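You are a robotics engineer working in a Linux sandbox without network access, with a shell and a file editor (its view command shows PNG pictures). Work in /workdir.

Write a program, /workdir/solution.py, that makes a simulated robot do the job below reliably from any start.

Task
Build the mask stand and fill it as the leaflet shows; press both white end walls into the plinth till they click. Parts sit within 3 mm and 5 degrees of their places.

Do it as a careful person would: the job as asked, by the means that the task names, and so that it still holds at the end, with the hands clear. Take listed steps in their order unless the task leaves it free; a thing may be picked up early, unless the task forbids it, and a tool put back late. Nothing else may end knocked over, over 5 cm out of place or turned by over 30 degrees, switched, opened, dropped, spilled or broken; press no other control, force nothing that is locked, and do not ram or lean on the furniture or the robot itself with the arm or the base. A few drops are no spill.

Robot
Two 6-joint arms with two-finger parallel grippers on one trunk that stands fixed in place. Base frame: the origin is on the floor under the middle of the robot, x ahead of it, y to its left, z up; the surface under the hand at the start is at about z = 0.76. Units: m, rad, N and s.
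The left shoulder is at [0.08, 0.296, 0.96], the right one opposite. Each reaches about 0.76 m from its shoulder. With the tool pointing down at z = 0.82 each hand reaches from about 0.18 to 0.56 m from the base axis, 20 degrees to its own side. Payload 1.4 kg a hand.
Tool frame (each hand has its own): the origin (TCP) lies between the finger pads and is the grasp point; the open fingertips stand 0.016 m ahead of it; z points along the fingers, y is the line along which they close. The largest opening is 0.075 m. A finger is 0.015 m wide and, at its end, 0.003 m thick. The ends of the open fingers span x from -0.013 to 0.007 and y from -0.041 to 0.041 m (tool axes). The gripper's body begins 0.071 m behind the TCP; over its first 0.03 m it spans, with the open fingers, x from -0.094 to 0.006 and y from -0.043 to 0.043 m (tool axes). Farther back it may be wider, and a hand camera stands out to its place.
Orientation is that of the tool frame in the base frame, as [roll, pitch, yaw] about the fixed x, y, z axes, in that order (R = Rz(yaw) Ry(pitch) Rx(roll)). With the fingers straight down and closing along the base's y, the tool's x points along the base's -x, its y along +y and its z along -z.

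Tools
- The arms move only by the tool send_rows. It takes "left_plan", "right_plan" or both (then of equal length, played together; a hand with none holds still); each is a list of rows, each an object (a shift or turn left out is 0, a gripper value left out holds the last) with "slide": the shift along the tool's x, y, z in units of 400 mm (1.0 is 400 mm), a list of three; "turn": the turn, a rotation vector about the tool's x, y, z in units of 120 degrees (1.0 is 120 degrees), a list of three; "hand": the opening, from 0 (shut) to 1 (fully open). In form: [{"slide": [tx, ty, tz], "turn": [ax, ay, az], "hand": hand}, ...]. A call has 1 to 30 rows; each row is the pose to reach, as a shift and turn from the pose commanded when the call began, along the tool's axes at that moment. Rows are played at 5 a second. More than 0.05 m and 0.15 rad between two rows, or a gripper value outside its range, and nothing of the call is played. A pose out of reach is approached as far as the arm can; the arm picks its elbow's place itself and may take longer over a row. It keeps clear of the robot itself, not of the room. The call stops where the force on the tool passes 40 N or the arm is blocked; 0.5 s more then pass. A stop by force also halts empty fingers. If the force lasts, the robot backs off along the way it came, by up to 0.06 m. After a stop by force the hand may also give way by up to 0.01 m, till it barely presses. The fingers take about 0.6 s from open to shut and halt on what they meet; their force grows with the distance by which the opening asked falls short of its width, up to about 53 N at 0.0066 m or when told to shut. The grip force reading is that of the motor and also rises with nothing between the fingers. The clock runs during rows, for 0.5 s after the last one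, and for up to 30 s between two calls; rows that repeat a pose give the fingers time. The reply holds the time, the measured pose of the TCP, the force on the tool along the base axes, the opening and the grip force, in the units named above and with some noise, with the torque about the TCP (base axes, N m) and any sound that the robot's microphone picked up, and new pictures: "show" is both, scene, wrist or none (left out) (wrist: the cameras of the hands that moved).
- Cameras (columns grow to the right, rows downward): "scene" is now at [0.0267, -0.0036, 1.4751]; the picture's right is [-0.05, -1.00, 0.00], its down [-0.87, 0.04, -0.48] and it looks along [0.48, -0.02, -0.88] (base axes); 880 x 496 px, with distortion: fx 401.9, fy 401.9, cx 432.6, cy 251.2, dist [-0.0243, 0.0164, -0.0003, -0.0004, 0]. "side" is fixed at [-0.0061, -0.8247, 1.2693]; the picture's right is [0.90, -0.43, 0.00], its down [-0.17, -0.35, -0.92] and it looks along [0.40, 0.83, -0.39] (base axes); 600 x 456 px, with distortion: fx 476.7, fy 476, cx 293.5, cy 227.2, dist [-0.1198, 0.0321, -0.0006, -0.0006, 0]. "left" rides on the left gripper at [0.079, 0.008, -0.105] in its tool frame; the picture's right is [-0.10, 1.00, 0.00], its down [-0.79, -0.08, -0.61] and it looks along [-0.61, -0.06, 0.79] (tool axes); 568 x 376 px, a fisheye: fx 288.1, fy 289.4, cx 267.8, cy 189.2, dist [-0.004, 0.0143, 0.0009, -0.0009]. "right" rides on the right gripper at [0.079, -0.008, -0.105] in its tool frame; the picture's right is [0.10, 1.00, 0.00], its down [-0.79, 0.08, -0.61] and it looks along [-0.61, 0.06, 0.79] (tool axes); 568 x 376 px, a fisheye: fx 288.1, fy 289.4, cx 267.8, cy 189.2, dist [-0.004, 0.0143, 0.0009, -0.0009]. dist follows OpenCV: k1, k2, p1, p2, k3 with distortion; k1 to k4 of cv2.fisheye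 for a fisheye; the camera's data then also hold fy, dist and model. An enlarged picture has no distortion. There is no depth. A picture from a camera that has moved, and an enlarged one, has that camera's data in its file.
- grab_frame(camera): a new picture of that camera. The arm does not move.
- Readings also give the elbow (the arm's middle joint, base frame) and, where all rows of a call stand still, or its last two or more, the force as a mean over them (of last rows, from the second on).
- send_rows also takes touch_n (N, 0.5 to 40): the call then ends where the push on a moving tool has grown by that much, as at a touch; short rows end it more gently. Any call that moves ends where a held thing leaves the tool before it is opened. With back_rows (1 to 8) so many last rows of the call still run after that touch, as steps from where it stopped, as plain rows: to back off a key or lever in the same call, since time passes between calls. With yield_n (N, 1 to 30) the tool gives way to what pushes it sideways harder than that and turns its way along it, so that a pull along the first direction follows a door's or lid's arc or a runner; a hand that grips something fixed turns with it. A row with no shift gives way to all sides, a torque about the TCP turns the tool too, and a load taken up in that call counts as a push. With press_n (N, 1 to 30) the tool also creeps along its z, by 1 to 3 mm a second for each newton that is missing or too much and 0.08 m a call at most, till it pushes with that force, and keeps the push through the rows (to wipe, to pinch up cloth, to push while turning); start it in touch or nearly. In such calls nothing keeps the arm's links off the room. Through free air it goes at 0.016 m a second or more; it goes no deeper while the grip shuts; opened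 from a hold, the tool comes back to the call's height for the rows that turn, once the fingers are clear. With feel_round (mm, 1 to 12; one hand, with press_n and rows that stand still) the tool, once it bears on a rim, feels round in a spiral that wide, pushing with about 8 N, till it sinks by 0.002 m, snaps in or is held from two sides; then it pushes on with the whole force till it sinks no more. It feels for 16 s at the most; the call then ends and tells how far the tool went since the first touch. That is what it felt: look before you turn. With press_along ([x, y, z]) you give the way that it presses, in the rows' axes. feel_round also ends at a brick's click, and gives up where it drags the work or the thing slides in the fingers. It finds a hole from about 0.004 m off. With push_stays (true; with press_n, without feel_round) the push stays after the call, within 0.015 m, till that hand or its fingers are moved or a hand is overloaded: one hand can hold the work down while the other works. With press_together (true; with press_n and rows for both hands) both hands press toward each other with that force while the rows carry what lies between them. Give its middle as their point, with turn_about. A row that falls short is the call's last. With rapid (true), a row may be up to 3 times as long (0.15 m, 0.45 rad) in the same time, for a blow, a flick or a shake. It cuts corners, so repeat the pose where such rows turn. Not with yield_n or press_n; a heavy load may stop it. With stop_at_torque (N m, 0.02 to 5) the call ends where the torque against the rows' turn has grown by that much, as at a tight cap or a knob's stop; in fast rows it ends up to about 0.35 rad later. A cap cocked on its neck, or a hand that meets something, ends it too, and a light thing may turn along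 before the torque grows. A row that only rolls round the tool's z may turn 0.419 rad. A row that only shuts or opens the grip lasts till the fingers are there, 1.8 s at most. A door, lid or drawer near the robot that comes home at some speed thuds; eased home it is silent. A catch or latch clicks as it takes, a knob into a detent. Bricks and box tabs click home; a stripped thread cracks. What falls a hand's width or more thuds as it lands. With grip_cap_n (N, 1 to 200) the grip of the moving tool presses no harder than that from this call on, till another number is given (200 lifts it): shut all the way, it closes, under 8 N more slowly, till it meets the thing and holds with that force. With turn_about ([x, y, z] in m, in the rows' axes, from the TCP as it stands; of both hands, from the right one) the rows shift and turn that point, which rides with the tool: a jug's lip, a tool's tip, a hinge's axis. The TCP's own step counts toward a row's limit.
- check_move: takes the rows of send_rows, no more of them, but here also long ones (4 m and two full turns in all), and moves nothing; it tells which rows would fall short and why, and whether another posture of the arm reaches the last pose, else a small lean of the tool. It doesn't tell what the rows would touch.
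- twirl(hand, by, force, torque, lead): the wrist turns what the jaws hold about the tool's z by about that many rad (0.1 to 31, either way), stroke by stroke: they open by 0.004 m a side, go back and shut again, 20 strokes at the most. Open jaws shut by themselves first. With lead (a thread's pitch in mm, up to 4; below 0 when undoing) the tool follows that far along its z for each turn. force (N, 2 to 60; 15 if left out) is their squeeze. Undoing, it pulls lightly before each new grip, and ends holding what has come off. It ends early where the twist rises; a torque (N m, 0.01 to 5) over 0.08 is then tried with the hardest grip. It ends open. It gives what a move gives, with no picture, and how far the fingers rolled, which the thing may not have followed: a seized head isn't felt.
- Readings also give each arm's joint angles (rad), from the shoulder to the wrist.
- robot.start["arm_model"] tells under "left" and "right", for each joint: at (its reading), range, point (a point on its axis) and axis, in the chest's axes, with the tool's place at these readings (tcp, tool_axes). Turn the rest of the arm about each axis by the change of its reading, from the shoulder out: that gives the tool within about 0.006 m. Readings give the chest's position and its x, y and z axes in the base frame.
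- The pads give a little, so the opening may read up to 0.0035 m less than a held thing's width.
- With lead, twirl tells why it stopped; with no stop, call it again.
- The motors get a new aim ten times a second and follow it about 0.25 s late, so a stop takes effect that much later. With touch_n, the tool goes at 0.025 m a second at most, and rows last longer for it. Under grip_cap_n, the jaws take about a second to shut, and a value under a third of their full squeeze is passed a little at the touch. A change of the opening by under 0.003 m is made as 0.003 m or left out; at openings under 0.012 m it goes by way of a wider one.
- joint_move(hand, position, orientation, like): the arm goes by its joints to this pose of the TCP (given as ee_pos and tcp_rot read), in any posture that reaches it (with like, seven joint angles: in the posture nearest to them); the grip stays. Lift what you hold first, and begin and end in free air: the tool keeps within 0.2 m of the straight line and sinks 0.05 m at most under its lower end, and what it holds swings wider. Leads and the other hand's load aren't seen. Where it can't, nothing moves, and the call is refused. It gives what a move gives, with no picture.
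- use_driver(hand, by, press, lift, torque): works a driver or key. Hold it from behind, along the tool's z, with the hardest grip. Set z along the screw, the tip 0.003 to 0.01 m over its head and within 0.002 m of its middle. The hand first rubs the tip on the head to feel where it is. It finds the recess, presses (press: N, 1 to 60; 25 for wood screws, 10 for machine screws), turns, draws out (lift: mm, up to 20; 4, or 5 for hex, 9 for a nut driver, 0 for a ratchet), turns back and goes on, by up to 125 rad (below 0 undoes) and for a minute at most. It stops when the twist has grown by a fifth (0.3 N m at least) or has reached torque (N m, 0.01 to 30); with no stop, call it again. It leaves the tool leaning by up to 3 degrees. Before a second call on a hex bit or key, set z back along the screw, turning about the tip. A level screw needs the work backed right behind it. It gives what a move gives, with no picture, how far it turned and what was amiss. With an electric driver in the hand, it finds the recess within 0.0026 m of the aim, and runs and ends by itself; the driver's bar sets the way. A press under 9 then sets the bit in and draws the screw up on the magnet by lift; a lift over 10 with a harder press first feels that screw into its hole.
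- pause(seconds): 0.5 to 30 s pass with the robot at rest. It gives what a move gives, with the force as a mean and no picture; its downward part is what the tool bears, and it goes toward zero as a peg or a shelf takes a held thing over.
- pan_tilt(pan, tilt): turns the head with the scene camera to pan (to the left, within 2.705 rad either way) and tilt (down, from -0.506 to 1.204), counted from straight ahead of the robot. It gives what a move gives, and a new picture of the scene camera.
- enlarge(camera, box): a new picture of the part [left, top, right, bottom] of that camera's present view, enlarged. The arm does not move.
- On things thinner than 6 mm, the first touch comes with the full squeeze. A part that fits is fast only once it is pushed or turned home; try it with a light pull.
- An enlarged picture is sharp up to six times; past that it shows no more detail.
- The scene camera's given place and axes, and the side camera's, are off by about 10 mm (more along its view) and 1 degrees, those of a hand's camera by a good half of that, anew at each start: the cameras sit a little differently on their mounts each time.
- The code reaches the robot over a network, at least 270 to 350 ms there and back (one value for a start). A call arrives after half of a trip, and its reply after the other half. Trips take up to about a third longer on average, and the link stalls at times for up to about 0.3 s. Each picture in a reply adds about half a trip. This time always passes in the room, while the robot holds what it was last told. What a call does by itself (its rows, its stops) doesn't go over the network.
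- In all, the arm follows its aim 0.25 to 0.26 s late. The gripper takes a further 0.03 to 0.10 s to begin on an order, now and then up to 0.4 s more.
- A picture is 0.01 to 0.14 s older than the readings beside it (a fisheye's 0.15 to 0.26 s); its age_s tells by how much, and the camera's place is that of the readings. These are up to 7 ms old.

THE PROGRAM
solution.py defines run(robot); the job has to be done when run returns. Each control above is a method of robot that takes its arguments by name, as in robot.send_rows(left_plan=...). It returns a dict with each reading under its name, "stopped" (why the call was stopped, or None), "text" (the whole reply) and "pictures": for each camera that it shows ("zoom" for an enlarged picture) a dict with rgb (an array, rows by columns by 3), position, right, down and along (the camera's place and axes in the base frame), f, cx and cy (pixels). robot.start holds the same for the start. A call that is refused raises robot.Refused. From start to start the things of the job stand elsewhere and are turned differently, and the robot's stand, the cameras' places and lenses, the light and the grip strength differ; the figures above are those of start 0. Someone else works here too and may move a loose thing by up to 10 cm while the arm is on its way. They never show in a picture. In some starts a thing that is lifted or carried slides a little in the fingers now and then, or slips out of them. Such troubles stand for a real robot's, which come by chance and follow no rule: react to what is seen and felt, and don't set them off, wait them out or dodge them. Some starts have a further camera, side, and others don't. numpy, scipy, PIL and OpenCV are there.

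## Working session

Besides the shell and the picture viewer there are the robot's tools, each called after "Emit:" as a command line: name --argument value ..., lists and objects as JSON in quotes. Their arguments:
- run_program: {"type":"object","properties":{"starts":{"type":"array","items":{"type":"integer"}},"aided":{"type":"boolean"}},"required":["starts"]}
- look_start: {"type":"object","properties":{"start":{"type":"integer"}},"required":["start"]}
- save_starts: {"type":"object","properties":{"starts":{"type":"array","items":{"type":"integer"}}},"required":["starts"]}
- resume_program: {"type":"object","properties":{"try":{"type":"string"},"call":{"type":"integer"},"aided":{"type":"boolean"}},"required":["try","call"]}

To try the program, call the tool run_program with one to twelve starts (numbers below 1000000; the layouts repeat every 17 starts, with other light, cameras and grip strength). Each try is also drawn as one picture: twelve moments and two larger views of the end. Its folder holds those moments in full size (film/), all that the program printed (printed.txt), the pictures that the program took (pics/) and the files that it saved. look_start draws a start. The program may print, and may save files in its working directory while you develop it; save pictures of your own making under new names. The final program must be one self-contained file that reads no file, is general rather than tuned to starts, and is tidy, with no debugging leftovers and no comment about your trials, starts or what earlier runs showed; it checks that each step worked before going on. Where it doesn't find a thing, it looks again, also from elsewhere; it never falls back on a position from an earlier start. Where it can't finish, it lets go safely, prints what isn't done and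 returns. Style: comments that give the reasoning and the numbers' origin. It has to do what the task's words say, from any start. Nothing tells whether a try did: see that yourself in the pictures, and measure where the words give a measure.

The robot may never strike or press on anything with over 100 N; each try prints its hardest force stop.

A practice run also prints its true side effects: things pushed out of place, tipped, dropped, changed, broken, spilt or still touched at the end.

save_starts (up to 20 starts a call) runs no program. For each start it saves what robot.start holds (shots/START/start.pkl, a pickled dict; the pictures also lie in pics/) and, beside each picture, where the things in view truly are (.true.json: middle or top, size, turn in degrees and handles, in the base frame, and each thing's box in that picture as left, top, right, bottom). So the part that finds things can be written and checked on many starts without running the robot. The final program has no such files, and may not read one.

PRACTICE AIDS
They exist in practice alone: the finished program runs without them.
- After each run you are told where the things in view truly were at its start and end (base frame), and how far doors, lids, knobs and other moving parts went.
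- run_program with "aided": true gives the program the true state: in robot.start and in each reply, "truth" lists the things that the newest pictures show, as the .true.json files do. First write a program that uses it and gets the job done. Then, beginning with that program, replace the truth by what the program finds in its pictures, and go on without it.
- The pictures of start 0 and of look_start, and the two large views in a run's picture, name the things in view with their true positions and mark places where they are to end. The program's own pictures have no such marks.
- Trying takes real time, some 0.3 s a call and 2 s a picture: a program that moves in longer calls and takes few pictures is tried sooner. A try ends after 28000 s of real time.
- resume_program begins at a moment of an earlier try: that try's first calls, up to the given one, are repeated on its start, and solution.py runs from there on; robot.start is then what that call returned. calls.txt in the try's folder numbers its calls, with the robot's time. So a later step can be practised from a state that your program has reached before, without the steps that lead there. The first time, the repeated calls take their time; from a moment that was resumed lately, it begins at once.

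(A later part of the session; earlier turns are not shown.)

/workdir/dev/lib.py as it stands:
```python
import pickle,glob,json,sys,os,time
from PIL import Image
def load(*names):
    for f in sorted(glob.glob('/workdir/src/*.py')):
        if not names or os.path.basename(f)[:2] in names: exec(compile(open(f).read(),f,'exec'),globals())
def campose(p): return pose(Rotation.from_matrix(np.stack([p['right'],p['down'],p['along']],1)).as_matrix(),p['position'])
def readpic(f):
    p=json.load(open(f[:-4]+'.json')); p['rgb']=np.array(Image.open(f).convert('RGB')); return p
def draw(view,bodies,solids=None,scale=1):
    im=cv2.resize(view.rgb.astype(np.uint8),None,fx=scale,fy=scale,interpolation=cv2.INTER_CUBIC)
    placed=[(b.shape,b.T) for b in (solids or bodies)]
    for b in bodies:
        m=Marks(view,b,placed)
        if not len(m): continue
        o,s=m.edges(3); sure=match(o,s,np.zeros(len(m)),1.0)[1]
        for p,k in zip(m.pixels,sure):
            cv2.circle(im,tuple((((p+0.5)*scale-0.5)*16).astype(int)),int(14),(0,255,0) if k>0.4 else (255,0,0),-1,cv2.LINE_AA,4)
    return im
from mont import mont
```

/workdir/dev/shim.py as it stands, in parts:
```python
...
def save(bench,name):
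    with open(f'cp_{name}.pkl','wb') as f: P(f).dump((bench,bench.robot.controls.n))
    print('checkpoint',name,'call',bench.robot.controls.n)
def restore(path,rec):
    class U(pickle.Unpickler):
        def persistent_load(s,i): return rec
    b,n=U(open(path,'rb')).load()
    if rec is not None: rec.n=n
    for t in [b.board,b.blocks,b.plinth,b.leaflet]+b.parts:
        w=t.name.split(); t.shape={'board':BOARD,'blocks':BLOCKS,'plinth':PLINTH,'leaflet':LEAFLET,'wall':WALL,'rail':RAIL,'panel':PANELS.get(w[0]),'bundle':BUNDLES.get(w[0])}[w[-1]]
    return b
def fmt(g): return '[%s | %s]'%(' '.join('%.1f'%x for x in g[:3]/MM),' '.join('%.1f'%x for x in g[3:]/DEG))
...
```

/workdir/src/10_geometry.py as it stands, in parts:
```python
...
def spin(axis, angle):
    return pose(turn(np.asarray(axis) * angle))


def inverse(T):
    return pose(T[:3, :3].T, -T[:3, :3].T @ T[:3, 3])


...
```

```bash
cd /workdir; cat src/85_survey.py src/90_steps.py src/99_run.py
```

```text
# ---------------------------------------------------------------- surveying

def identify(bench, thing, view):
    """Search one view for a thing. Its pose is set, or left None."""
    thing.T = None
    board, is_part = bench.board, thing in bench.parts
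    rolls = [0, 90 * DEG] if is_part else [LEAFLET_LEAN * (thing is bench.leaflet)]
    near = ((bench.plinth, 0.06) if thing is board
            else None if board.T is None else (board, 0.2 if is_part else 0.3))
    search = Search(view, thing, bench.things, board)
    bodies = [view.camera, bench.plinth, thing]
    before = best = [body.T for body in bodies]
    highest = 0
    for guess in search.candidates(rolls, near, bench.rng):
        set_poses(bodies, before[:2] + [guess])
        if thing is board:
            fit = bench.aim_head(view, 1)
        else:
            riders = [t for t in bench.things if thing in (t, t.carrier)]
            fit = Fit([view], riders, bench.things, [thing], [bench.prior(thing)])
        (count, share), (odds, hue) = fit.support(), search.judge(thing.T)
        print("cand", thing.name, count, "%.2f %.0f %.2f" % (share, odds, hue), thing.T[:3, 3] / MM)
        # Real finds reach at least a third more than these limits.
        if (count > 45 and share > (0.6 if is_part else 0.45) and hue > 0.3
                and odds > 28 and odds * share * hue > highest):
            highest, best = odds * share * hue, [body.T for body in bodies]
    set_poses(bodies, best)
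    return highest > 0


def look_at(bench, arm, target):
    """Hold the open hand well above all parts, its camera on a point."""
    bearing = heading(target - arm.chain.shoulder)
    hands = np.array([at(*target) @ spin(Z, bearing + yaw * DEG) @ spin(Y, -tilt * DEG)
                      @ DOWN @ at(0.045, 0, -0.23)
                      for yaw in (0, -25, 25) for tilt in (20, 30, 10, 40, 0)])
    bench.park(bench.other(arm))
    costs = awkwardness(arm, hands, arm.WIDEST, bench.obstacles(arm), 15 * MM)
    if costs.min() == np.inf:
        raise Trouble(f"the {arm.side} hand can't look there")
    bench.travel(arm, hands[np.argmin(costs + 0.02 * np.arange(len(hands)))], arm.WIDEST)


def find_board(bench):
    """Find the plinth, the board under it and the leaflet behind them; turn
    the head if they are not in view."""
    for aim in (None, (0, 1.0), (0.4, 0.9), (-0.4, 0.9), (0, 0.7)):
        if aim:
            reply = bench.robot.call("pan_tilt", pan=aim[0], tilt=aim[1])
            bench.lens = reply["pictures"]["scene"]
            bench.head.T = camera_pose(bench.lens)
        view = bench.head_view()
        if identify(bench, bench.plinth, view) and identify(bench, bench.board, view):
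            identify(bench, bench.leaflet, view)
            return
    raise Trouble("the plinth and its board are not to be seen")


def get_ready(bench):
    """Find everything, and learn how cameras and arms sit in the room."""
    for arm in bench.arms:
        bench.park(arm)
    find_board(bench)
    view = bench.board_view()
    bench.aim_head(view, 0.3)
    for part in bench.panels + bench.walls + bench.bundles + [bench.rail]:
        identify(bench, part, view)
    bench.aim_head(view, 0.2)
    for arm, side in zip(bench.arms, (1, -1)):
        for y in (0.06, 0.14, 0):
            look_at(bench, arm, apply(bench.plinth.T, [0, side * y, 0]))
            if bench.calibrate_mount(arm, bench.hand_view(arm)):
                break
        bench.look(arm, [bench.plinth])


def drop_stale(bench, view):
    """Follow the loose things that have shifted, and forget those that are
    gone. What is mostly hidden tells nothing."""
    for thing in [bench.plinth] + bench.parts:
        if thing.T is None or thing.carrier or bench.holder(thing):
            continue
        seen = [t for t in bench.things if thing in (t, t.carrier)]
        for prior in (Prior(thing, thing.T, 0.01, 0.01), bench.prior(thing, 2)):
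            count, share = Fit([view], seen, bench.things, [thing], [prior]).support()
            if share > 0.6 or count < 30:
                break
        else:
            print("stale", thing.name, count, share)
            thing.T = None


def survey(bench):
    """Bring all poses up to date. What the scene camera can't find is looked
    for with the hands' cameras, along both sides of the board."""
    for arm in bench.arms:
        bench.park(arm)
    view = bench.board_view()
    drop_stale(bench, view)

    def search(view):
        for thing in [bench.plinth] + bench.parts:
            if thing.local is None:
                identify(bench, thing, view)
        return all(thing.local is not None for thing in [bench.plinth] + bench.parts)

    if search(view):
        return
    for x, y in ((0, -0.3), (0.17, -0.1), (0.17, 0.1), (0.05, 0.28), (-0.1, 0.05), (-0.15, -0.2)):
        arm = bench.left if y > 0 else bench.right
        if arm.load:
            continue
        with suppress(Trouble):
            look_at(bench, arm, apply(bench.board.T, [x, y, 0]))
            bench.look(arm)
            if search(bench.hand_view(arm, bench.WIDE_BOX)):
                return


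# -------------------------------------------------------- taking and fitting

GENTLE_GRIP = 20  # N: neither crushes a bundle nor bends a panel edge to edge
TOLERANCE = 3 * MM  # as the task gives it


def reach_for(bench, arm, part, closing, opening):
    """Bring the open fingers round a part, correcting by the hand's camera."""
    bench.travel(arm, way_out(arm, part.T @ closing, opening, bench.obstacles(arm), 0.065),
                 opening)
    if not shows(bench.look(arm, [part], part.corners), part):
        raise Trouble(f"the {part.name} is not where it was")
    # A part that lies flat is felt for with the fingertips on the floor.
    flat = abs(part.T[2, 0]) > 0.7 and not bench.holder(part)
    above = at(z=(part.shape.size[0] + 0.004) * flat)
    arm.glide(above @ part.T @ closing, 0.008)
    bench.look(arm, [part])
    for allowed in (0.6, 0.8, 1.2) if flat else (1.5,):
        if apart(arm.hand, above @ part.T @ closing)[0] > allowed * MM:
            arm.glide(above @ part.T @ closing)
    aim = at(z=-0.002) @ part.T @ closing
    for _ in range(3 * flat):
        arm.follow(arm.joints(line(arm.hand, aim, 0.002, 0.01)), tremor=1.5, free=False)
        short = gap(part.T @ closing, arm.hand)[2]
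        print("floor", gap(part.T @ closing, arm.hand)[:3] / MM)
        if short < MM:
            break
        aim = at(z=-min(short, 0.005)) @ aim


def shut_on(bench, arm, part):
    """Shut the fingers on a part and make sure that they hold it."""
    gentle = part in bench.bundles or part in bench.panels and arm.width > 0.01
    arm.set_opening(0, grip_cap_n=GENTLE_GRIP if gentle else 200)
    arm.note(bench.robot.call("pause", seconds=0.8))
    if not arm.holds():
        raise Trouble(f"the fingers missed the {part.name}")
    arm.load, part.T = part, arm.hand @ inverse(arm.grip)


def close_on(bench, arm, part, grips, hold, closing):
    """Take a grip. The pads bring the part into their plane; within that, it
    stays as it was met."""
    off = gap(at(), inverse(part.T @ closing) @ arm.hand) * [1, 0, 1, 0, 1, 0]
    arm.width, arm.play_room = grips.width, grips.play
    arm.grip = hold @ nudged(at(), off)
    shut_on(bench, arm, part)


def look_at_load(bench, arm):
    if not any(shows(bench.look(arm, overhead=arm.load.corners, loose=loose), arm.load, 0.6)
               for loose in (2, 8)):
        raise Trouble(f"the {arm.load.name} can't be seen in the hand")


def take(bench, part, arm, grips, hold, lean):
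    closing = leaning(hold, lean)
    bench.park(bench.other(arm))
    opening = roomiest_opening(at(z=0.012 * (part.T[2, 2] < 0.7)) @ part.T @ closing,
                               grips.width + 0.03 * abs(lean * DEG),
                               bench.obstacles(arm, [part]), grips.play)
    reach_for(bench, arm, part, closing, opening)
    part.origin = part.T
    close_on(bench, arm, part, grips, hold, closing)
    if not bench.on_plinth(part):
        # 30 mm clears the 16 mm blocks that parts stand between.
        arm.glide(shifted(arm.hand, 0.03 * Z), 0.005, tremor=1.5)
    look_at_load(bench, arm)
    if apart(arm.grip, hold)[0] > 0.009:
        set_down(bench, arm)
        raise Trouble(f"the {part.name} slid in the fingers")


def open_up(bench, arm):
    part, arm.load = arm.load, None
    arm.set_opening(roomiest_opening(arm.hand, arm.width, bench.obstacles(arm, [part]),
                                     arm.play_room))


def let_go(bench, arm):
    if arm.load:
        open_up(bench, arm)
    away = way_out(arm, arm.hand, arm.opening, bench.obstacles(arm), 0.06)
    arm.creep(arm.joints(line(arm.hand, away, 0.006, 0.02)))


def set_down(bench, arm):
    """Lower the held part onto the spot that it was taken from, and let go."""
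    arm.glide(at(z=-0.002) @ arm.load.origin @ arm.grip, 0.004, tremor=1.5, free=False)
    let_go(bench, arm)


def hand_over(bench, plan, giver, hold, meeting):
    part, taker = giver.load, bench.other(giver)
    lift_clear(bench, giver)
    print("handover", giver.side, meeting[:3, 3], meeting[:3, 2], hold[:3, 3] / MM)
    bench.park(taker)
    bench.travel(giver, meeting @ giver.grip)
    look_at_load(bench, giver)
    reach_for(bench, taker, part, hold, plan.fine.width + 2 * plan.fine.play)
    close_on(bench, taker, part, plan.fine, hold, hold)
    let_go(bench, giver)
    bench.park(giver)
    look_at_load(bench, taker)


def foot_of(part, goal):
    """Where the two ends of a part's foot are, less where they should be."""
    ends = np.outer([-1, 1], Y) * part.shape.high[1]
    return apply(inverse(goal) @ part.T, ends) - ends


def look_at_stand(bench, arm, loose=1):
    """See the held part and the stand together. Tells whether both showed."""
    points = np.vstack([arm.load.corners, bench.plinth.corners])
    for loose in (loose, 4):
        fit = bench.look(arm, [bench.plinth], points, loose)
        if shows(fit, arm.load) and shows(fit, bench.plinth):
            return True
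    return False


def bring(bench, arm, way, touching=False):
    """Move the held part through poses that are given in the plinth's frame.
    The catch of a wall springs at a nudge of 1 N, so walls are touched softly."""
    hands = [arm.hand]
    for T in way:
        hands += line(hands[-1], bench.plinth.T @ T @ arm.grip, 0.002, 0.01)
    # On these short ways the elbow may be a little straighter than elsewhere.
    if arm.spare(hands).min() < -0.12:
        raise Trouble(f"the {arm.side} arm can't reach that far")
    if touching and arm.load not in bench.walls:
        arm.creep(arm.joints(hands[1:]))
    else:
        arm.follow(arm.joints(hands[1:]), tremor=1.5, free=not touching)


def line_up(bench, arm, T):
    """Hover with the part's foot as near to a pose as friction allows: each
    settling lands within about a millimetre, so try a few."""
    for allowed in (0.4, 0.5, 0.6, 0.8, 1.0):
        bring(bench, arm, [T])
        miss = foot_of(arm.load, bench.plinth.T @ T)
        if abs(miss * [1, 0.6, 0]).max() < allowed * MM:
            break


def lift_clear(bench, arm):
    """If the held part is in the stand, draw it straight up and out."""
    part = arm.load
    now = inverse(bench.plinth.T) @ part.T
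    rise = part.place[2, 3] + part.entry + 0.015 - now[2, 3]
    if bench.on_plinth(part) and rise > 0:
        bring(bench, arm, [at(z=rise) @ now], touching=True)


def enter(bench, arm):
    """Carry the held part to the stand and get its foot into the opening.

    A slot has only 0.5 mm of play. So a wall goes in with its nearer corner
    first and 6 mm short of the slot's end. That corner is swept across the
    slot till it drops in, slides up to the end, and the wall is set upright.
    """
    part, end = arm.load, 0
    if part in bench.walls:
        along = (bench.plinth.T @ part.place)[:3, 1]
        end = -np.sign(along @ (bench.plinth.T[:3, 3] - arm.chain.shoulder))
    corner = at(y=end * part.shape.high[1])

    def lowered(depth, across=0, short=6, tilt=6):
        return (part.place @ at(across * MM, -end * short * MM, part.mouth - depth * MM)
                @ corner @ spin(X, -end * tilt * DEG) @ inverse(corner))

    def foot():
        return foot_of(part, bench.plinth.T @ lowered(0, 0, 0, 0))

    def look(loose=1):
        if not look_at_stand(bench, arm, loose):
            raise Trouble(f"the {part.name} and the plinth can't both be seen")

    lift_clear(bench, arm)
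    bench.travel(arm, bench.plinth.T @ at(z=part.entry + 0.02) @ part.place @ arm.grip)
    look(loose=3)
    # The straighter the elbow, the more the hand's height scatters.
    hover = np.interp(arm.q[2], (0.6, 1.5), (7, 3))
    dip = [lowered(-hover), lowered(hover + 3)]
    if end:
        # A corner that bears on the plinth skids the way that the arm yields;
        # friction holds back about 40 % of that.
        yields = arm.bend(Z, (part.T @ corner)[:3, 3])[1]
        skid = 0.6 * yields @ part.T[:3, 0] / yields[2]
        side = np.copysign(1.5, skid)
        dip = [lowered(-hover, -side), lowered(2, -side - 2 * skid),
               lowered(10, 2 * side - 10 * skid)]
        print("skid", round(skid, 2), round(hover))
    bring(bench, arm, [at(z=part.entry - part.mouth + 0.002) @ dip[0]])
    # Should the pictures mislead, later attempts aim a little to each side.
    for aside in ((0, 0), (0, 0), (0, 0), (1, 0), (-1, 0), (0, 1), (0, -1), (2, 0), (-2, 0)):
        way = np.array(dip) @ at(*np.array(aside) * MM)
        look()
        line_up(bench, arm, way[0])
        bring(bench, arm, way[1:], touching=True)
        print("dip", foot().ravel() / MM)
        if foot()[:, 2].min() < -0.002:
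            # The arm is soft, so it may have to aim well past the slot's end.
            for past in (3, 7, 11):
                if end * foot()[:, 1].mean() < -MM:
                    bring(bench, arm, [lowered(10, short=-past)], touching=True)
            bring(bench, arm, [lowered(10, 0, -3, 0), lowered(10, 0, 0, 0)], touching=True)
            look()
            print("in", foot().ravel() / MM)
            if foot()[:, 2].max() < -0.003:
                return
        bring(bench, arm, [at(z=0.003) @ dip[0]], touching=True)
    raise Trouble(f"the {part.name} does not go in")


def descend(bench, arm):
    """Lower the held part in stages, so that a jam or a slide in the fingers
    is noticed before the soft arm pushes hard. The hand trails its aim on the
    way down, so each stage aims lower by what the last one fell short."""
    part, lag = arm.load, 0.0
    # Walls are pressed the last bit of the way; bundles are first centred.
    end = at(z=part.drop + 3 * MM * (part in bench.walls + bench.bundles)) @ part.place

    def height():
        return foot_of(part, bench.plinth.T @ end)[:, 2].mean()

    for _ in range(12):
        if height() < 2 * MM + lag / 3:
            return
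        aim = max(height() - 0.028, 0) - lag
        bring(bench, arm, [at(z=aim) @ end], touching=True)
        lag = max(height() - aim, 0)
        look_at_stand(bench, arm)
        print("stage", round(aim / MM), round(lag / MM, 1), foot_of(part, bench.plinth.T @ part.place).ravel() / MM)
        if lag > 0.014:
            break
    if height() > 7 * MM:
        raise Trouble(f"the {part.name} jams")


def misfit(bench, part, views):
    """Fit a part that rests in the stand. Tells how far its middle is off its
    place and how it is turned, in the plinth's axes; None if it doesn't show."""
    cameras = [view.camera for view in views if view.camera is not bench.head]
    priors = [Prior(camera, camera.T, 1, 0.3) for camera in cameras]
    # A bundle stands flat on the plinth; the rest sit in close fits.
    freedom = np.array([(1, 1, 0.1), (0.1, 0.1, 0.5)] if part in bench.bundles
                       else [(0.4, 0.4, 1), (0.5, 0.2, 0.2)])
    for spread in (3 * freedom, 8 * freedom, [8, 4]):
        part.T = bench.plinth.T @ part.place
        fit = Fit(views, bench.things, bench.things, cameras + [bench.plinth, part],
                  priors + [bench.prior(bench.plinth, 0.5),
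                            Prior(part, part.place, *spread, bench.plinth)], 100)
        print("seat", part.name, "%d %.2f" % fit.support(part), gap(part.place, inverse(bench.plinth.T) @ part.T) / np.repeat([MM, DEG], 3))
        if shows(fit, part, 0.6):
            middle = at(*part.shape.middle)
            return gap(part.place @ middle, inverse(bench.plinth.T) @ part.T @ middle)
    return None


def within(miss, far, turned):
    return np.linalg.norm(miss[:3]) < far and np.linalg.norm(miss[3:]) < turned


def centre(bench, arm):
    """A bundle has play all round, so only the hand can put it right. It may
    rock as it is let go, so it is measured with the fingers open. If it is
    off, it is lifted by 2 mm, where nothing drags on it, and moved."""
    part, aim = arm.load, arm.load.place
    for allowed in (1.0, 1.0, 1.3, 1.3, 1.6, np.inf):
        line_up(bench, arm, at(z=0.002) @ aim)
        bring(bench, arm, [at(z=-0.004) @ aim], touching=True)
        open_up(bench, arm)
        miss = misfit(bench, part, [bench.stand_view(part)])
        if miss is None or within(miss, allowed * MM, 2 * allowed * DEG):
            return
        # Part of each miss is chance, so only 70 % of it is made up for.
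        aim = nudged(aim, -0.7 * miss * [1, 1, 0, 0, 0, 1])
        shut_on(bench, arm, part)


def check_seat(bench, arm, part, allowed):
    """Measure from two sides how a part sits that has just been let go. If
    it is off by more than allowed, it counts as loose again."""
    near = bench.hand_view(arm)
    bench.locate_hand(arm, near)
    bench.park(arm)
    miss = misfit(bench, part, [near, bench.stand_view(part)])
    if miss is None or not within(miss, allowed, 3.5 * DEG):
        part.ride_on(None)
        raise Trouble(f"the {part.name} does not sit in its place")
    if part not in bench.bundles:
        part.local = part.place  # close fits are truer than the pictures


def get_hold(bench, part, failures):
    """Have the part in a hand that can place it. A grip in which it has
    failed twice is changed, if the other hand can take over."""
    plan = Plan(bench, part, failures)
    arm = bench.holder(part)
    if arm and failures >= 2 and (meeting := plan.meeting(arm)):
        hand_over(bench, plan, arm, *meeting)
    if not arm:
        if bench.on_plinth(part):
            plan.places = [(place, drop) for place, drop in plan.places if not part.either_way
                           or (bench.plinth.T @ place)[:3, 0] @ part.T[:3, 0] > 0]
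        take(bench, part, *plan.first_grip())
    for _ in range(3):
        arm = bench.holder(part)
        # The true grip is a little off the planned one, so be more lenient now.
        costs = plan.placing(arm, arm.grip[None], least_gap=-MM, margin=0.03)
        if costs.min() < np.inf and arm.width == plan.fine.width:
            part.place, part.drop = plan.places[costs.argmin()]
            print("drop", part.drop)
            return arm
        if not (meeting := plan.meeting(arm)):
            break
        hand_over(bench, plan, arm, *meeting)
    raise Trouble(f"no hand gets a good grip on the {part.name}")


def install(bench, part, failures):
    if part in bench.bundles and not bench.holder(part):
        stand_up(bench, part)
    arm = get_hold(bench, part, failures)
    if (abs(foot_of(part, bench.plinth.T @ part.place)) > (0.008, 0.02, part.mouth - 0.003)).any():
        enter(bench, arm)
    descend(bench, arm)
    # The pictures measure to about a millimetre, so first leave that in hand.
    allowed = TOLERANCE - MM * (failures < 2)
    if part in bench.walls:
        # It is left standing on its catch, up to 3 mm high, to be pressed later.
        allowed += 3 * MM
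    elif part in bench.bundles:
        centre(bench, arm)
    part.ride_on(bench.plinth)
    part.local = part.place
    let_go(bench, arm)
    check_seat(bench, arm, part, allowed)


# ------------------------------------------------------------------ the job

ATTEMPTS = 6  # for each part


def recover(bench):
    """After a mishap: note what has left a hand, and free the fingers."""
    for arm in bench.arms:
        arm.note(bench.robot.call("pause", seconds=1.0))
        if arm.adrift:
            arm.regain()
        if arm.load and not arm.holds():
            arm.load.T, arm.load = None, None
        if not arm.load:
            arm.set_opening(min(arm.opening + 0.012, arm.WIDEST))
        elif bench.plinth.T is not None:
            with suppress(Trouble):
                lift_clear(bench, arm)


def build(bench):
    get_ready(bench)
    for step in bench.steps:
        failures = Counter()
        while todo := [part for part in step if not part.carrier]:
            # Within a step the order is free: a difficult part waits its turn.
            part = min(todo, key=lambda part: (not bench.holder(part), failures[part]))
            try:
                survey(bench)
                if part.T is None or bench.plinth.T is None:
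                    raise Trouble(f"the {part.name} or the plinth is not to be seen")
                install(bench, part, failures[part])
            except Trouble as trouble:
                print("trouble", trouble)
                failures[part] += 1
                recover(bench)
                if failures[part] == ATTEMPTS:
                    raise
        click_walls(bench)


def run(robot):
    bench = Bench(robot)
    try:
        build(bench)
    except (Trouble, robot.Refused) as trouble:
        print(f"Not finished: {trouble}.")
    for arm in bench.arms:
        with suppress(Trouble, robot.Refused):
            if arm.load:
                bench.travel(arm, at(z=0.025) @ arm.load.origin @ arm.grip)
                set_down(bench, arm)
        with suppress(Trouble, robot.Refused):
            bench.park(arm)
    for part in bench.parts:
        if not part.carrier:
            print(f"Not done: the {part.name} is not in its place.")
    if bench.robot.latched < 2:
        print("Not done: not both walls were heard to click and stay so.")
```

```bash
cd /workdir/dev; cat t12.py layouts.py ev.sh walls.py; cat build.py; ls ../runs | tail -20; ls ../shots
```

```text
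from shim import *
def mk(i):
    class R: 
        start=pickle.load(open(f'/workdir/shots/{i}/start.pkl','rb')); Refused=Exception
    b=Bench(R()); from_truth(b,i); return b
def desc(G,p):
    z=G[:3,2]
    if abs(G[0,1])<.7: return 'flat%s y%.0f sl%.0f'%('Y' if abs(G[1,1])>.7 else 'Z',G[1,3]/MM,np.degrees(np.arccos(abs(z[0]))))
    return 'y%.0f d%.0f sl%.0f'%(G[1,3]/MM,(p.shape.high[2]-G[2,3])/MM,np.degrees(np.arctan2(z[1],-z[2])))
def one(i):
    b=mk(i); out=[]; t=time.time(); cost=[]; lib.print=lambda *a:cost.append(a[-1])
    for p in b.parts:
        g=b.plinth.T@p.place
        if p.T[2,2]<.9 and p in b.bundles: out.append('lying')
        else:
          try:
            pl=Plan(b,p); arm,grips,hold,lean=pl.first_grip(); s=arm.side[0]+cost[-1]
            for _ in range(2):
                if grips.width==pl.fine.width and pl.placing(arm,hold[None]).min()<np.inf: break
                s+=' '+desc(hold,p)+(' lean%d'%lean if lean else '')
                arm.grip,arm.width=hold,grips.width; hold,M=pl.meeting(arm); arm=b.other(arm); grips=pl.fine; lean=0; s+=' > '+arm.side[0]+' '+desc(hold,p)
            out.append(s)
          except Trouble as e: out.append(str(e)[:14])
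        p.T=g
    return '%d '%i+' | '.join(out)+' %.0fs'%(time.time()-t)
if __name__=='__main__':
    from multiprocessing import Pool
    print('\n'.join(Pool(4).map(one,map(int,sys.argv[1:]),1)))
from lib import *
def truth_pose(t,shape):
    # part frame: x thickness, y length
    yaw=t['yaw']*DEG+(0 if 'wall' in t['name'] else 90*DEG)
    R=spin(Z,yaw)
    if t['tilt']>5:
        if R[0,0]<0: R=spin(Z,yaw+np.pi)
        R=R@spin(Y,t['tilt']*DEG)
    return at(*t['centre'])@R@at(*-shape.middle)
def layout(i):
    seen={}
    for f in glob.glob(f'/workdir/shots/{i}/pics/*.true.json'):
        for t in json.load(open(f))['things']: seen[(t['name'],tuple(t['centre']))]=t
    return things(seen.values())
def things(ts):
    out={}; walls=[]
    for t in ts:
        n=t['name']
        if n=='grey parts board': out['board']=at(t['centre'][0],t['centre'][1],0.7705)
        elif n=='mask stand plinth': out['plinth']=truth_pose(t,PLINTH)
        elif n=='header rail': out['rail']=truth_pose(t,RAIL)
        elif n.endswith('panel'): out[n]=truth_pose(t,PANELS[n.split()[0]])
        elif n.endswith('bundle'): out[n.split()[0]+' bundle']=truth_pose(t,BUNDLES[n.split()[0]])
        elif 'wall' in n: walls.append(truth_pose(t,WALL))
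    for k,w in enumerate(sorted(walls,key=lambda T:-T[1,3])): out[f'wall {k+1}']=w
    return out
SH={'board':BOARD,'plinth':PLINTH,'rail':RAIL,'wall 1':WALL,'wall 2':WALL,**{c+' panel':s for c,s in PANELS.items()},**{c+' bundle':s for c,s in BUNDLES.items()}}
#!/bin/bash
# events of a run, on one line
for r in "$@"; do echo "--- $r"; grep -v "^[0-9]\|\] look\|^cand\|checkpoint\|^touch\|^push" /workdir/runs/$r/log.txt | python3 -c "
import sys,re
o=[]
for l in sys.stdin:
    l=' '.join(l.split())
    v=[float(x) for x in re.findall(r'-?\d[\d.]*',l)]
    if l.startswith(('dip','in ')): l='%s%.0f'%(l[0],min(v[2],v[5]) if l[0]=='d' else max(v[2],v[5]))
    if l.startswith('stage'): l='s%.0f/%.0f'%((v[4]+v[7])/2,v[1])
    if l=='drop 0': continue
    if l.startswith('seat'): l='S(%.2f: %.1f %.1f %.1f|%.1f)'%(*v[1:5],max(map(abs,v[5:])))
    l=l.replace('heard: ','').replace('; the commanded pose is now the measured one','').replace('== t=','\n ').replace(\"'\",'')
    if 'trouble' in l and 'was stopped' in l: continue
    o.append(l)
print(' '.join(o))" | cut -c1-${W:-400}; done
import sys; sys.path.insert(0,'/workdir/dev')
import shim; from shim import *
def run(robot):
    real=lib.click_walls
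    def cw(b): real(b); raise Trouble('walls only')
    lib.click_walls=cw; lib.ATTEMPTS=2
    full(robot)
"""python3 dev/build.py [out]: one file from src; lines that are bare debug prints are dropped"""
import glob,re,sys
s=''.join(open(f).read() for f in sorted(glob.glob('/workdir/src/*.py')))
s=re.sub(r'(?m)^ *print\("[a-z]+", .*\n','',s)
open(sys.argv[1] if len(sys.argv)>1 else '/workdir/solution.py','w').write(s)
print(len(s.split('\n')),'lines')
027_start60
027_start62
028_start55
028_start57
029_start55
029_start57
030_start55
031_start55
032_start35
032_start44
032_start55
032_start59
032_start60
032_start62
033_start35
033_start55
033_start57
033_start60
033_start62
033_start66
0
1
10
11
12
13
14
15
16
2
3
4
5
6
7
8
9
```

```bash
cd /workdir/dev; cat > t30.py <<'E'
from shim import *
for r in sorted(glob.glob('/workdir/runs/03[23]_*')):
    f=sorted(glob.glob(r+'/cp_*.pkl'))[0]
    b=restore(f,None)
    if b.leaflet.T is None: print(r,'none'); continue
    print(r[-7:],fmt(gap(at(.235,0,-.0105)@spin(Y,LEAFLET_LEAN),inverse(b.board.T)@b.leaflet.T)), b.board.T[:3,3])
E
python3 t30.py; python3 - <<'E'
import json,glob
for i in (0,5,12,13,15,16):
    seen={}
    for f in glob.glob(f'/workdir/shots/{i}/pics/*.true.json'):
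        for t in json.load(open(f))['things']: seen[t['name']+str(t['centre'])]=t
    print(i)
    for t in seen.values():
        if any(w in t['name'] for w in ('bundle','leaflet','board','card','instr')): print('  ',t['name'],t['centre'],t.get('size'),t['yaw'],t['tilt'])
E
```

```text
start35 [-4.3 -127.3 12.0 | -0.6 2.0 -2.0] [ 0.42 -0.01  0.77]
start44 [28.7 -87.1 3.9 | -0.4 1.7 -1.0] [ 0.47 -0.06  0.77]
start55 [29.8 14.0 2.5 | -0.0 2.0 -1.3] [0.53 0.02 0.77]
start59 [28.4 -62.3 3.9 | -0.9 1.4 -1.0] [ 0.48 -0.08  0.77]
start60 [13.2 -59.0 1.4 | -0.1 2.3 2.0] [ 0.45 -0.12  0.77]
start62 [18.1 -64.0 0.3 | -0.3 2.3 1.3] [ 0.54 -0.06  0.77]
start35 [-4.3 -127.2 12.0 | -0.6 2.0 -2.0] [ 0.42 -0.02  0.77]
start55 [29.8 14.0 2.6 | -0.0 2.0 -1.3] [0.53 0.02 0.77]
start57 [20.2 -54.5 5.6 | -0.3 1.6 -1.6] [ 0.48 -0.03  0.77]
start60 [13.1 -58.9 1.6 | -0.1 2.4 2.0] [ 0.45 -0.12  0.77]
start62 [18.0 -64.0 0.3 | -0.4 2.3 1.2] [ 0.54 -0.06  0.77]
start66 [3.5 -36.5 3.3 | -0.2 3.3 -0.4] [0.52 0.08 0.77]
0
   yellow mask bundle [0.453, 0.19, 0.813] [0.15, 0.032, 0.085] -103.0 0
   blue mask bundle [0.566, 0.182, 0.776] [0.175, 0.032, 0.092] -90.0 90
   grey parts board [0.365, -0.02, 0.773] [0.68, 0.31, 0.027] -90.0 0
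5
   yellow mask bundle [0.473, 0.215, 0.813] [0.15, 0.032, 0.085] -90.0 0
   blue mask bundle [0.62, 0.172, 0.782] [0.175, 0.032, 0.092] -102.0 96
   grey parts board [0.415, -0.02, 0.773] [0.68, 0.31, 0.027] -90.0 0
12
   yellow mask bundle [0.612, 0.021, 0.784] [0.15, 0.032, 0.085] -91.0 79
   blue mask bundle [0.499, 0.218, 0.817] [0.175, 0.032, 0.092] -111.0 0
   grey parts board [0.415, -0.02, 0.773] [0.68, 0.31, 0.027] -90.0 0
13
   yellow mask bundle [0.447, 0.244, 0.813] [0.15, 0.032, 0.085] 69.0 0
   blue mask bundle [0.57, 0.271, 0.79] [0.175, 0.032, 0.092] 87.0 70
   grey parts board [0.365, 0.03, 0.773] [0.68, 0.31, 0.027] -90.0 0
   mask stand leaflet [0.694, 0.043, 0.893] [0.42, 0.193, 0.265] -91.0 0
15
   yellow mask bundle [0.708, 0.13, 0.789] [0.15, 0.032, 0.085] -90.0 69
   blue mask bundle [0.654, 0.405, 0.817] [0.175, 0.032, 0.092] -85.0 0
   grey parts board [0.515, 0.08, 0.773] [0.68, 0.31, 0.027] -90.0 0
   packing card [0.6, -0.61, 0.76] [0.127, 0.076, 0.0] -86.0 0
16
   yellow mask bundle [0.423, 0.315, 0.813] [0.15, 0.032, 0.085] -90.0 0
   blue mask bundle [0.589, 0.372, 0.782] [0.175, 0.032, 0.092] -114.0 94
   grey parts board [0.365, 0.08, 0.773] [0.68, 0.31, 0.027] -90.0 0
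```

```bash
cd /workdir/dev; cat src_dummy 2>/dev/null; python3 - <<'E'
from PIL import Image
ims=[]
for i in (0,5,12,13,15,16):
    im=Image.open(f'/workdir/shots/{i}/pics/000_scene.png').convert('RGB').crop((130,60,610,330))
    ims.append(im)
W=Image.new('RGB',(480*3,270*2))
for k,im in enumerate(ims): W.paste(im,(480*(k%3),270*(k//3)))
W.save('v/a.png')
E
cat ../src/55_search.py | sed -n 1,240p
```

```text
# --------------------------------------------------------------- searching

# Colours are log(red / green), log(blue / green) and log(green) of a lit face,
# less those of the grey board; that takes out the camera's cast and exposure.
# Each thing has one for its broad faces and one for the rest.
WHITE = [(0.01, -0.02, 0.6)] * 2
TINTS = {"board": [(0, 0, 0)] * 2, "plinth": [(0.19, -0.38, 0.35)] * 2,
         "blue panel": [(-0.05, 0.42, -0.45)] * 2,
         "orange panel": [(0.49, -0.41, 0)] * 2,
         "green panel": [(-0.42, -0.22, 0.1)] * 2,
         "blue bundle": [(-0.16, 0.06, 0.5), (-0.03, -0.02, 0.5)],
         "yellow bundle": [(0.08, -0.48, 0.5), (0.03, -0.16, 0.55)]}


class Search:
    """Finds one thing anywhere in a view. Random resting poses are scored by
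    the edges and colours that they explain and the known things don't, and
    the best are varied till they are close enough for a Fit."""

    BINS = 8  # directions of edges

    def __init__(self, view, thing, known, board):
        self.view, self.thing, self.shape = view, thing, thing.shape
        self.board = board.T
        self.eye = view.camera.T[:3, 3]
        self.pixel = (TABLE_Z - self.eye[2]) / self.rays([view.size / 2])[0, 2] / view.f
        # The scene camera's error shows the more, the larger the thing is.
        self.blurs = (np.repeat([7, 5, 3.5, 2.2, 1.4], 2) * MM
                      * max(1, self.shape.size.max() / 0.3))
        self.weigh_colours([t for t in known if t is not board])
        self.weigh_edges(known)
        self.sample_shape()

    def rays(self, pixels):
        flat = (pixels - self.view.centre) / self.view.f
        return np.c_[flat, np.ones(len(flat))] @ self.view.camera.T[:3, :3].T

    def depth_of(self, sets):
        """How far the nearest of some boxes is at each pixel."""
        width, height = self.view.size // 4
        pixels = np.indices((width, height)).T.reshape(-1, 2) * 4 + 1.5
        share = Boxes.join(sets).crossed(self.eye + 2 * self.rays(pixels), self.eye)
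        depth = np.where(share > 0, 2 * (1 - share), np.inf).reshape(height, width)
        return cv2.resize(depth, self.view.size, interpolation=cv2.INTER_NEAREST)

    def hue_fit(self, tint, slack=0.08):
        """Shade and glare wash a hue out, but hardly change it otherwise."""
        strength, way = np.linalg.norm(tint[:2]), unit(np.add(tint[:2], 1e-6))
        miss = (self.colours[..., :2] - tint[:2]) @ np.c_[way, way[::-1] * [1, -1]]
        miss /= slack + strength * np.array([0.25, 0.08])
        return np.exp(-0.5 * np.sum(miss ** 2, 2) ** 2)

    def weigh_colours(self, solids):
        log = np.log(cv2.GaussianBlur(self.view.rgb, (0, 0), 1.2) + 4)
        self.colours = (log - log[..., 1:2] * [1, 0, 1])[..., [0, 2, 1]]
        self.depth = self.depth_of([self.view.blockers] + [
            Boxes.riding(t.T, t.shape.hull) for t in solids])
        self.taken = np.isfinite(self.depth)
        grey = (self.hue_fit((0, 0), 0.15) > 0.5) & ~self.taken
        if self.board is None:
            self.colours[..., 2] = 0
        else:
            on_board = self.depth_of([Boxes.riding(self.board, BOARD.hull)])
            grey &= np.isfinite(on_board)
            self.depth = np.minimum(self.depth, on_board)
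        if grey.any():
            self.colours -= np.median(self.colours[grey], 0)
        if self.board is not None:
            self.taken |= (self.hue_fit((0, 0)) > 0.5) & (abs(self.colours[..., 2]) < 0.3)
        self.tints = np.array(TINTS.get(self.thing.name, WHITE))
        self.hues = np.array([self.hue_fit(tint) for tint in self.tints])

    def weigh_edges(self, known):
        """For each blur and direction, the log odds that a pixel lies on a
        thing's edge: one is found there 8 times in 10, against the rate at
        which such edges lie about in that part of the picture."""
        gx, gy = self.view.slopes
        level = 8 * (1.2 + self.view.grain)
        found = cv2.Canny(np.int16(8 * gx), np.int16(8 * gy), level, 2 * level,
                          L2gradient=True)
        explained = np.zeros_like(found)
        for thing in known:
            marks = Marks(self.view, thing, [(t.shape, t.T) for t in known])
            for pixel, run in zip(marks.pixels, marks.normals[:, ::-1] * [5, -5]):
                cv2.line(explained, np.int32(pixel - run), np.int32(pixel + run), 1, 4)
        found[explained > 0] = 0
        doubled = np.arctan2(2 * np.sum(gx * gy, 2), np.sum(gx * gx - gy * gy, 2))
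        odds = {blur: [] for blur in self.blurs}
        for k in range(self.BINS):
            along = abs(wrapped(doubled - 2 * np.pi * k / self.BINS)) < 5 / self.BINS
            far = self.pixel * cv2.distanceTransform(
                np.uint8(~along | (found == 0)), cv2.DIST_L2, 3)
            for blur, maps in odds.items():
                hit = np.exp(-0.5 * np.minimum(far / blur, 9) ** 2)
                usual = np.clip(cv2.blur(hit, (61, 61)), 0.15, 0.8)
                maps.append(hit * np.log(0.8 / usual)
                            + (1 - hit) * (1 - explained) * np.log(0.3 / (1.1 - usual)))
        self.edge_odds = {blur: np.float32(maps) for blur, maps in odds.items()}

    def sample_shape(self):
        """About 110 points on the edges and 80 on the faces."""
        shape = self.shape
        self.stride = max(len(shape.rank) * shape.SPACING / 110, 8 * MM)
        self.edge = np.flatnonzero(shape.convex
                                   & (shape.rank < shape.SPACING / self.stride))
        areas = np.prod(shape.size) / shape.size
        axes = np.repeat([0, 1, 2], np.ceil(80 * areas / areas.sum()).astype(int))
        steps = np.arange(len(axes))
        self.normals = np.eye(3)[axes] * (-1) ** steps[:, None]
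        even = np.outer(steps // 2, [0.8192, 0.671, 0.5497]) % 1 - 0.5
        self.spots = shape.size * np.where(self.normals, self.normals / 2, 0.9 * even)
        self.patch = min(2 * areas.sum() / len(axes), 500 * MM ** 2)
        self.kinds = np.minimum(axes, 1)

    def poses(self, guesses):
        """Turns and middles for guesses of x, y, yaw, pitch and roll (about
        the thing's length). Each is let down till it rests."""
        R = Rotation.from_euler("ZXY", guesses[:, 2:]).as_matrix()
        middles = np.c_[guesses[:, :2], np.zeros(len(R))]
        points = self.edge_points(R, middles)
        floor = TABLE_Z
        if self.board is not None:
            local = apply(inverse(self.board), points)
            over = (abs(local[..., :2]) < BOARD.high[:2] - MM).all(2)
            floor = floor + over * BOARD_THICK * MM
        middles[:, 2] = (floor - points[..., 2]).max(1)
        return R, middles

    def edge_points(self, R, middles):
        local = self.shape.points[self.edge] - self.shape.middle
        return local @ R.transpose(0, 2, 1) + middles[:, None]

    def read(self, points):
        """The pixels of points, exact and whole, and whether they show."""
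        pixels, depth = self.view.project(points)
        seen = self.view.holds(pixels)
        col, row = np.moveaxis(np.int32(pixels * seen[..., None] + 0.5), -1, 0)
        return pixels, row, col, seen & (depth < self.depth[row, col] + 4 * MM)

    def score(self, R, middles, blur):
        """The log odds of each pose, where 10 mm of edge or 200 square
        millimetres of face count as one look; and the share of its faces that
        has the right colour."""
        shape, edge, turned = self.shape, self.edge, R.transpose(0, 2, 1)
        toward = unit(((self.eye - middles)[:, None] @ R)[:, 0])
        points = self.edge_points(R, middles)
        pixels, row, col, seen = self.read(points)
        run = self.view.project(points + MM * shape.along[edge] @ turned)[0] - pixels
        way = np.arctan2(run[..., 0], -run[..., 1]) * self.BINS / np.pi
        odds = self.edge_odds[blur][np.int32(way.round()) % self.BINS, row, col]
        a, b = toward @ shape.face_a[edge].T, toward @ shape.face_b[edge].T
        seen &= np.maximum(a, b) > 0.05
        # An edge between two visible faces of one colour often fails to show.
        odds = np.where(np.minimum(a, b) > 0.05, np.maximum(odds, -0.3), odds)
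        length = np.sqrt(1.001 - (toward @ shape.along[edge].T) ** 2) * self.stride
        total = np.sum(odds * seen * length, 1) / (10 * MM)
        total[points[..., 0].min(1) < TABLE_EDGE] = -np.inf
        # Wood grain can pass for a part that lies flat, and few of them do.
        total -= 15 * (R[:, 2, 2] < 0.8)
        _, row, col, seen = self.read(self.spots @ turned + middles[:, None])
        # A face that is turned from the ceiling's light is darker.
        dark = self.tints[self.kinds, 2] - self.colours[row, col, 2]
        fit = self.hues[self.kinds, row, col] * (dark > -0.45) * (
            dark < 1.05 - 0.7 * R[:, 2] @ self.normals.T)
        area = np.maximum(toward @ self.normals.T, 0) * self.patch * seen
        odds = fit * ~self.taken[row, col] - 0.7 * (1 - fit)
        return (total + np.sum(odds * area, 1) / (200 * MM ** 2),
                np.sum(fit * area, 1) / (area.sum(1) + 1e-9))

    def scores(self, guesses, blur):
        return np.concatenate([self.score(*self.poses(some), blur)[0] for some
                               in np.array_split(guesses, len(guesses) // 1000 + 1)])

    def first_guesses(self, rolls, near, rng, count=100000):
        """Put middles where the picture has the thing's colour; if `near`
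        is given, no farther than so much from that thing's outline."""
        size = self.shape.size
        width = int(np.median(size) / self.pixel / 2) + 1
        chance = cv2.blur(self.hues[0] * ~self.taken, (width, width)).ravel().clip(1e-4)
        picks = rng.choice(len(chance), count, p=chance / chance.sum())
        rays = self.rays(np.stack(np.divmod(picks, self.view.size[0])[::-1], 1))
        roll = rng.choice(rolls, count)
        drop = BOARD_Z + (size[2] * np.cos(roll) + size[0] * np.sin(roll)) / 2 - self.eye[2]
        middles = self.eye + rays * (drop / np.minimum(rays[:, 2], -0.01))[:, None]
        keep = (middles[:, 0] > TABLE_EDGE) & (np.linalg.norm(middles[:, :2], axis=1) < 1)
        if near:
            thing, far = near
            beyond = abs(apply(inverse(thing.T), middles)) - thing.shape.high
            keep &= beyond[:, :2].max(1) < far
        yaw = rng.uniform(-np.pi, np.pi, count)
        return np.c_[middles[:, :2], yaw, 0 * yaw, roll][keep][:20000]

    def candidates(self, rolls, near, rng):
        """The few best poses for a thing that rests at one of these rolls.
        With more than one, it may also be propped up askew."""
        rolls, tumbles = np.array(rolls), len(rolls) > 1
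        guesses = self.first_guesses(rolls, near, rng)
        if not len(guesses):
            return []
        scores = self.scores(guesses, self.blurs[0])
        for blur, keep in zip(self.blurs, np.geomspace(300, 30, 10).astype(int)):
            kept = guesses[np.argsort(-scores)[:keep]]
            spread = blur * np.array([1.3, 1.3, 2 / self.shape.size[1],
                                      8 * tumbles, 25 * tumbles])
            varied = kept[:, None] + rng.normal(0, spread, (len(kept), 20, 5))
            varied[:, 0] = kept
            # Some are laid flat again, and one has its top and foot swapped.
            flat = rolls[abs(kept[:, 4:] - rolls).argmin(1), None]
            varied[:, 1:8, 3], varied[:, 1:8, 4] = 0, flat
            varied[:, 8] = np.where(flat > 1, kept * [1, 1, 1, -1, -1]
                                    + [0, 0, np.pi, 0, np.pi], kept)
            tried = self.scores(varied.reshape(-1, 5), blur).reshape(len(kept), -1)
            tried -= 4 * (varied[..., 3] != 0)  # few things rest askew
            guesses, scores = varied[np.arange(len(kept)), tried.argmax(1)], tried.max(1)
        best = []
        for R, middle in zip(*self.poses(guesses[np.argsort(-scores)])):
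            T = pose(R, middle) @ at(*-self.shape.middle)
            T = T @ HALF_TURN if T[0, 0] < 0 and T[2, 2] > 0.95 else T
            if not any(alike(T, other) for other in best):
                best.append(T)
        return best[:4]

    def judge(self, T):
        T = T[None] @ at(*self.shape.middle)
        return [value[0] for value in self.score(T[:, :3, :3], T[:, :3, 3], self.blurs[-1])]


def alike(A, B):
    """Whether two poses are nearly the same, one maybe turned end for end."""
    return any((np.array(apart(A, C)) < (20 * MM, 15 * DEG)).all()
               for C in (B, B @ HALF_TURN))Traceback (most recent call last):
  File "<stdin>", line 8, in <module>
    fp = builtins.open(filename, "w+b")
FileNotFoundError: [Errno 2] No such file or directory: 'v/a.png'
```

View /workdir/dev/v/a.png

```text
The path /workdir/dev/v/a.png does not exist. Please provide a valid path.
```

```bash
cd /workdir/dev; cat mont.py; ls /workdir/v | head -3; python3 - <<'E'
from PIL import Image
ims=[]
for i in (0,5,12,13,15,16):
    im=Image.open(f'/workdir/shots/{i}/pics/000_scene.png').convert('RGB').crop((130,40,610,310))
    ims.append(im)
W=Image.new('RGB',(480*3,270*2))
for k,im in enumerate(ims): W.paste(im,(480*(k%3),270*(k//3)))
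W.save('/workdir/v/a.png')
E
```

```text
import sys
from PIL import Image
def mont(files,out,cols=2,scale=1):
    ims=[Image.open(f) if isinstance(f,str) else Image.fromarray(f) for f in files]
    if scale!=1: ims=[i.resize((int(i.width*scale),int(i.height*scale)),Image.LANCZOS) for i in ims]
    w=max(i.width for i in ims); h=max(i.height for i in ims); rows=(len(ims)+cols-1)//cols
    W=Image.new('RGB',(w*cols,h*rows))
    for j,i in enumerate(ims): W.paste(i,((j%cols)*w,(j//cols)*h))
    W.save(out)
if __name__=='__main__': mont(sys.argv[3:],'/workdir/v/a.png',int(sys.argv[1]),float(sys.argv[2]))
a.png
b.png
s17.png
```

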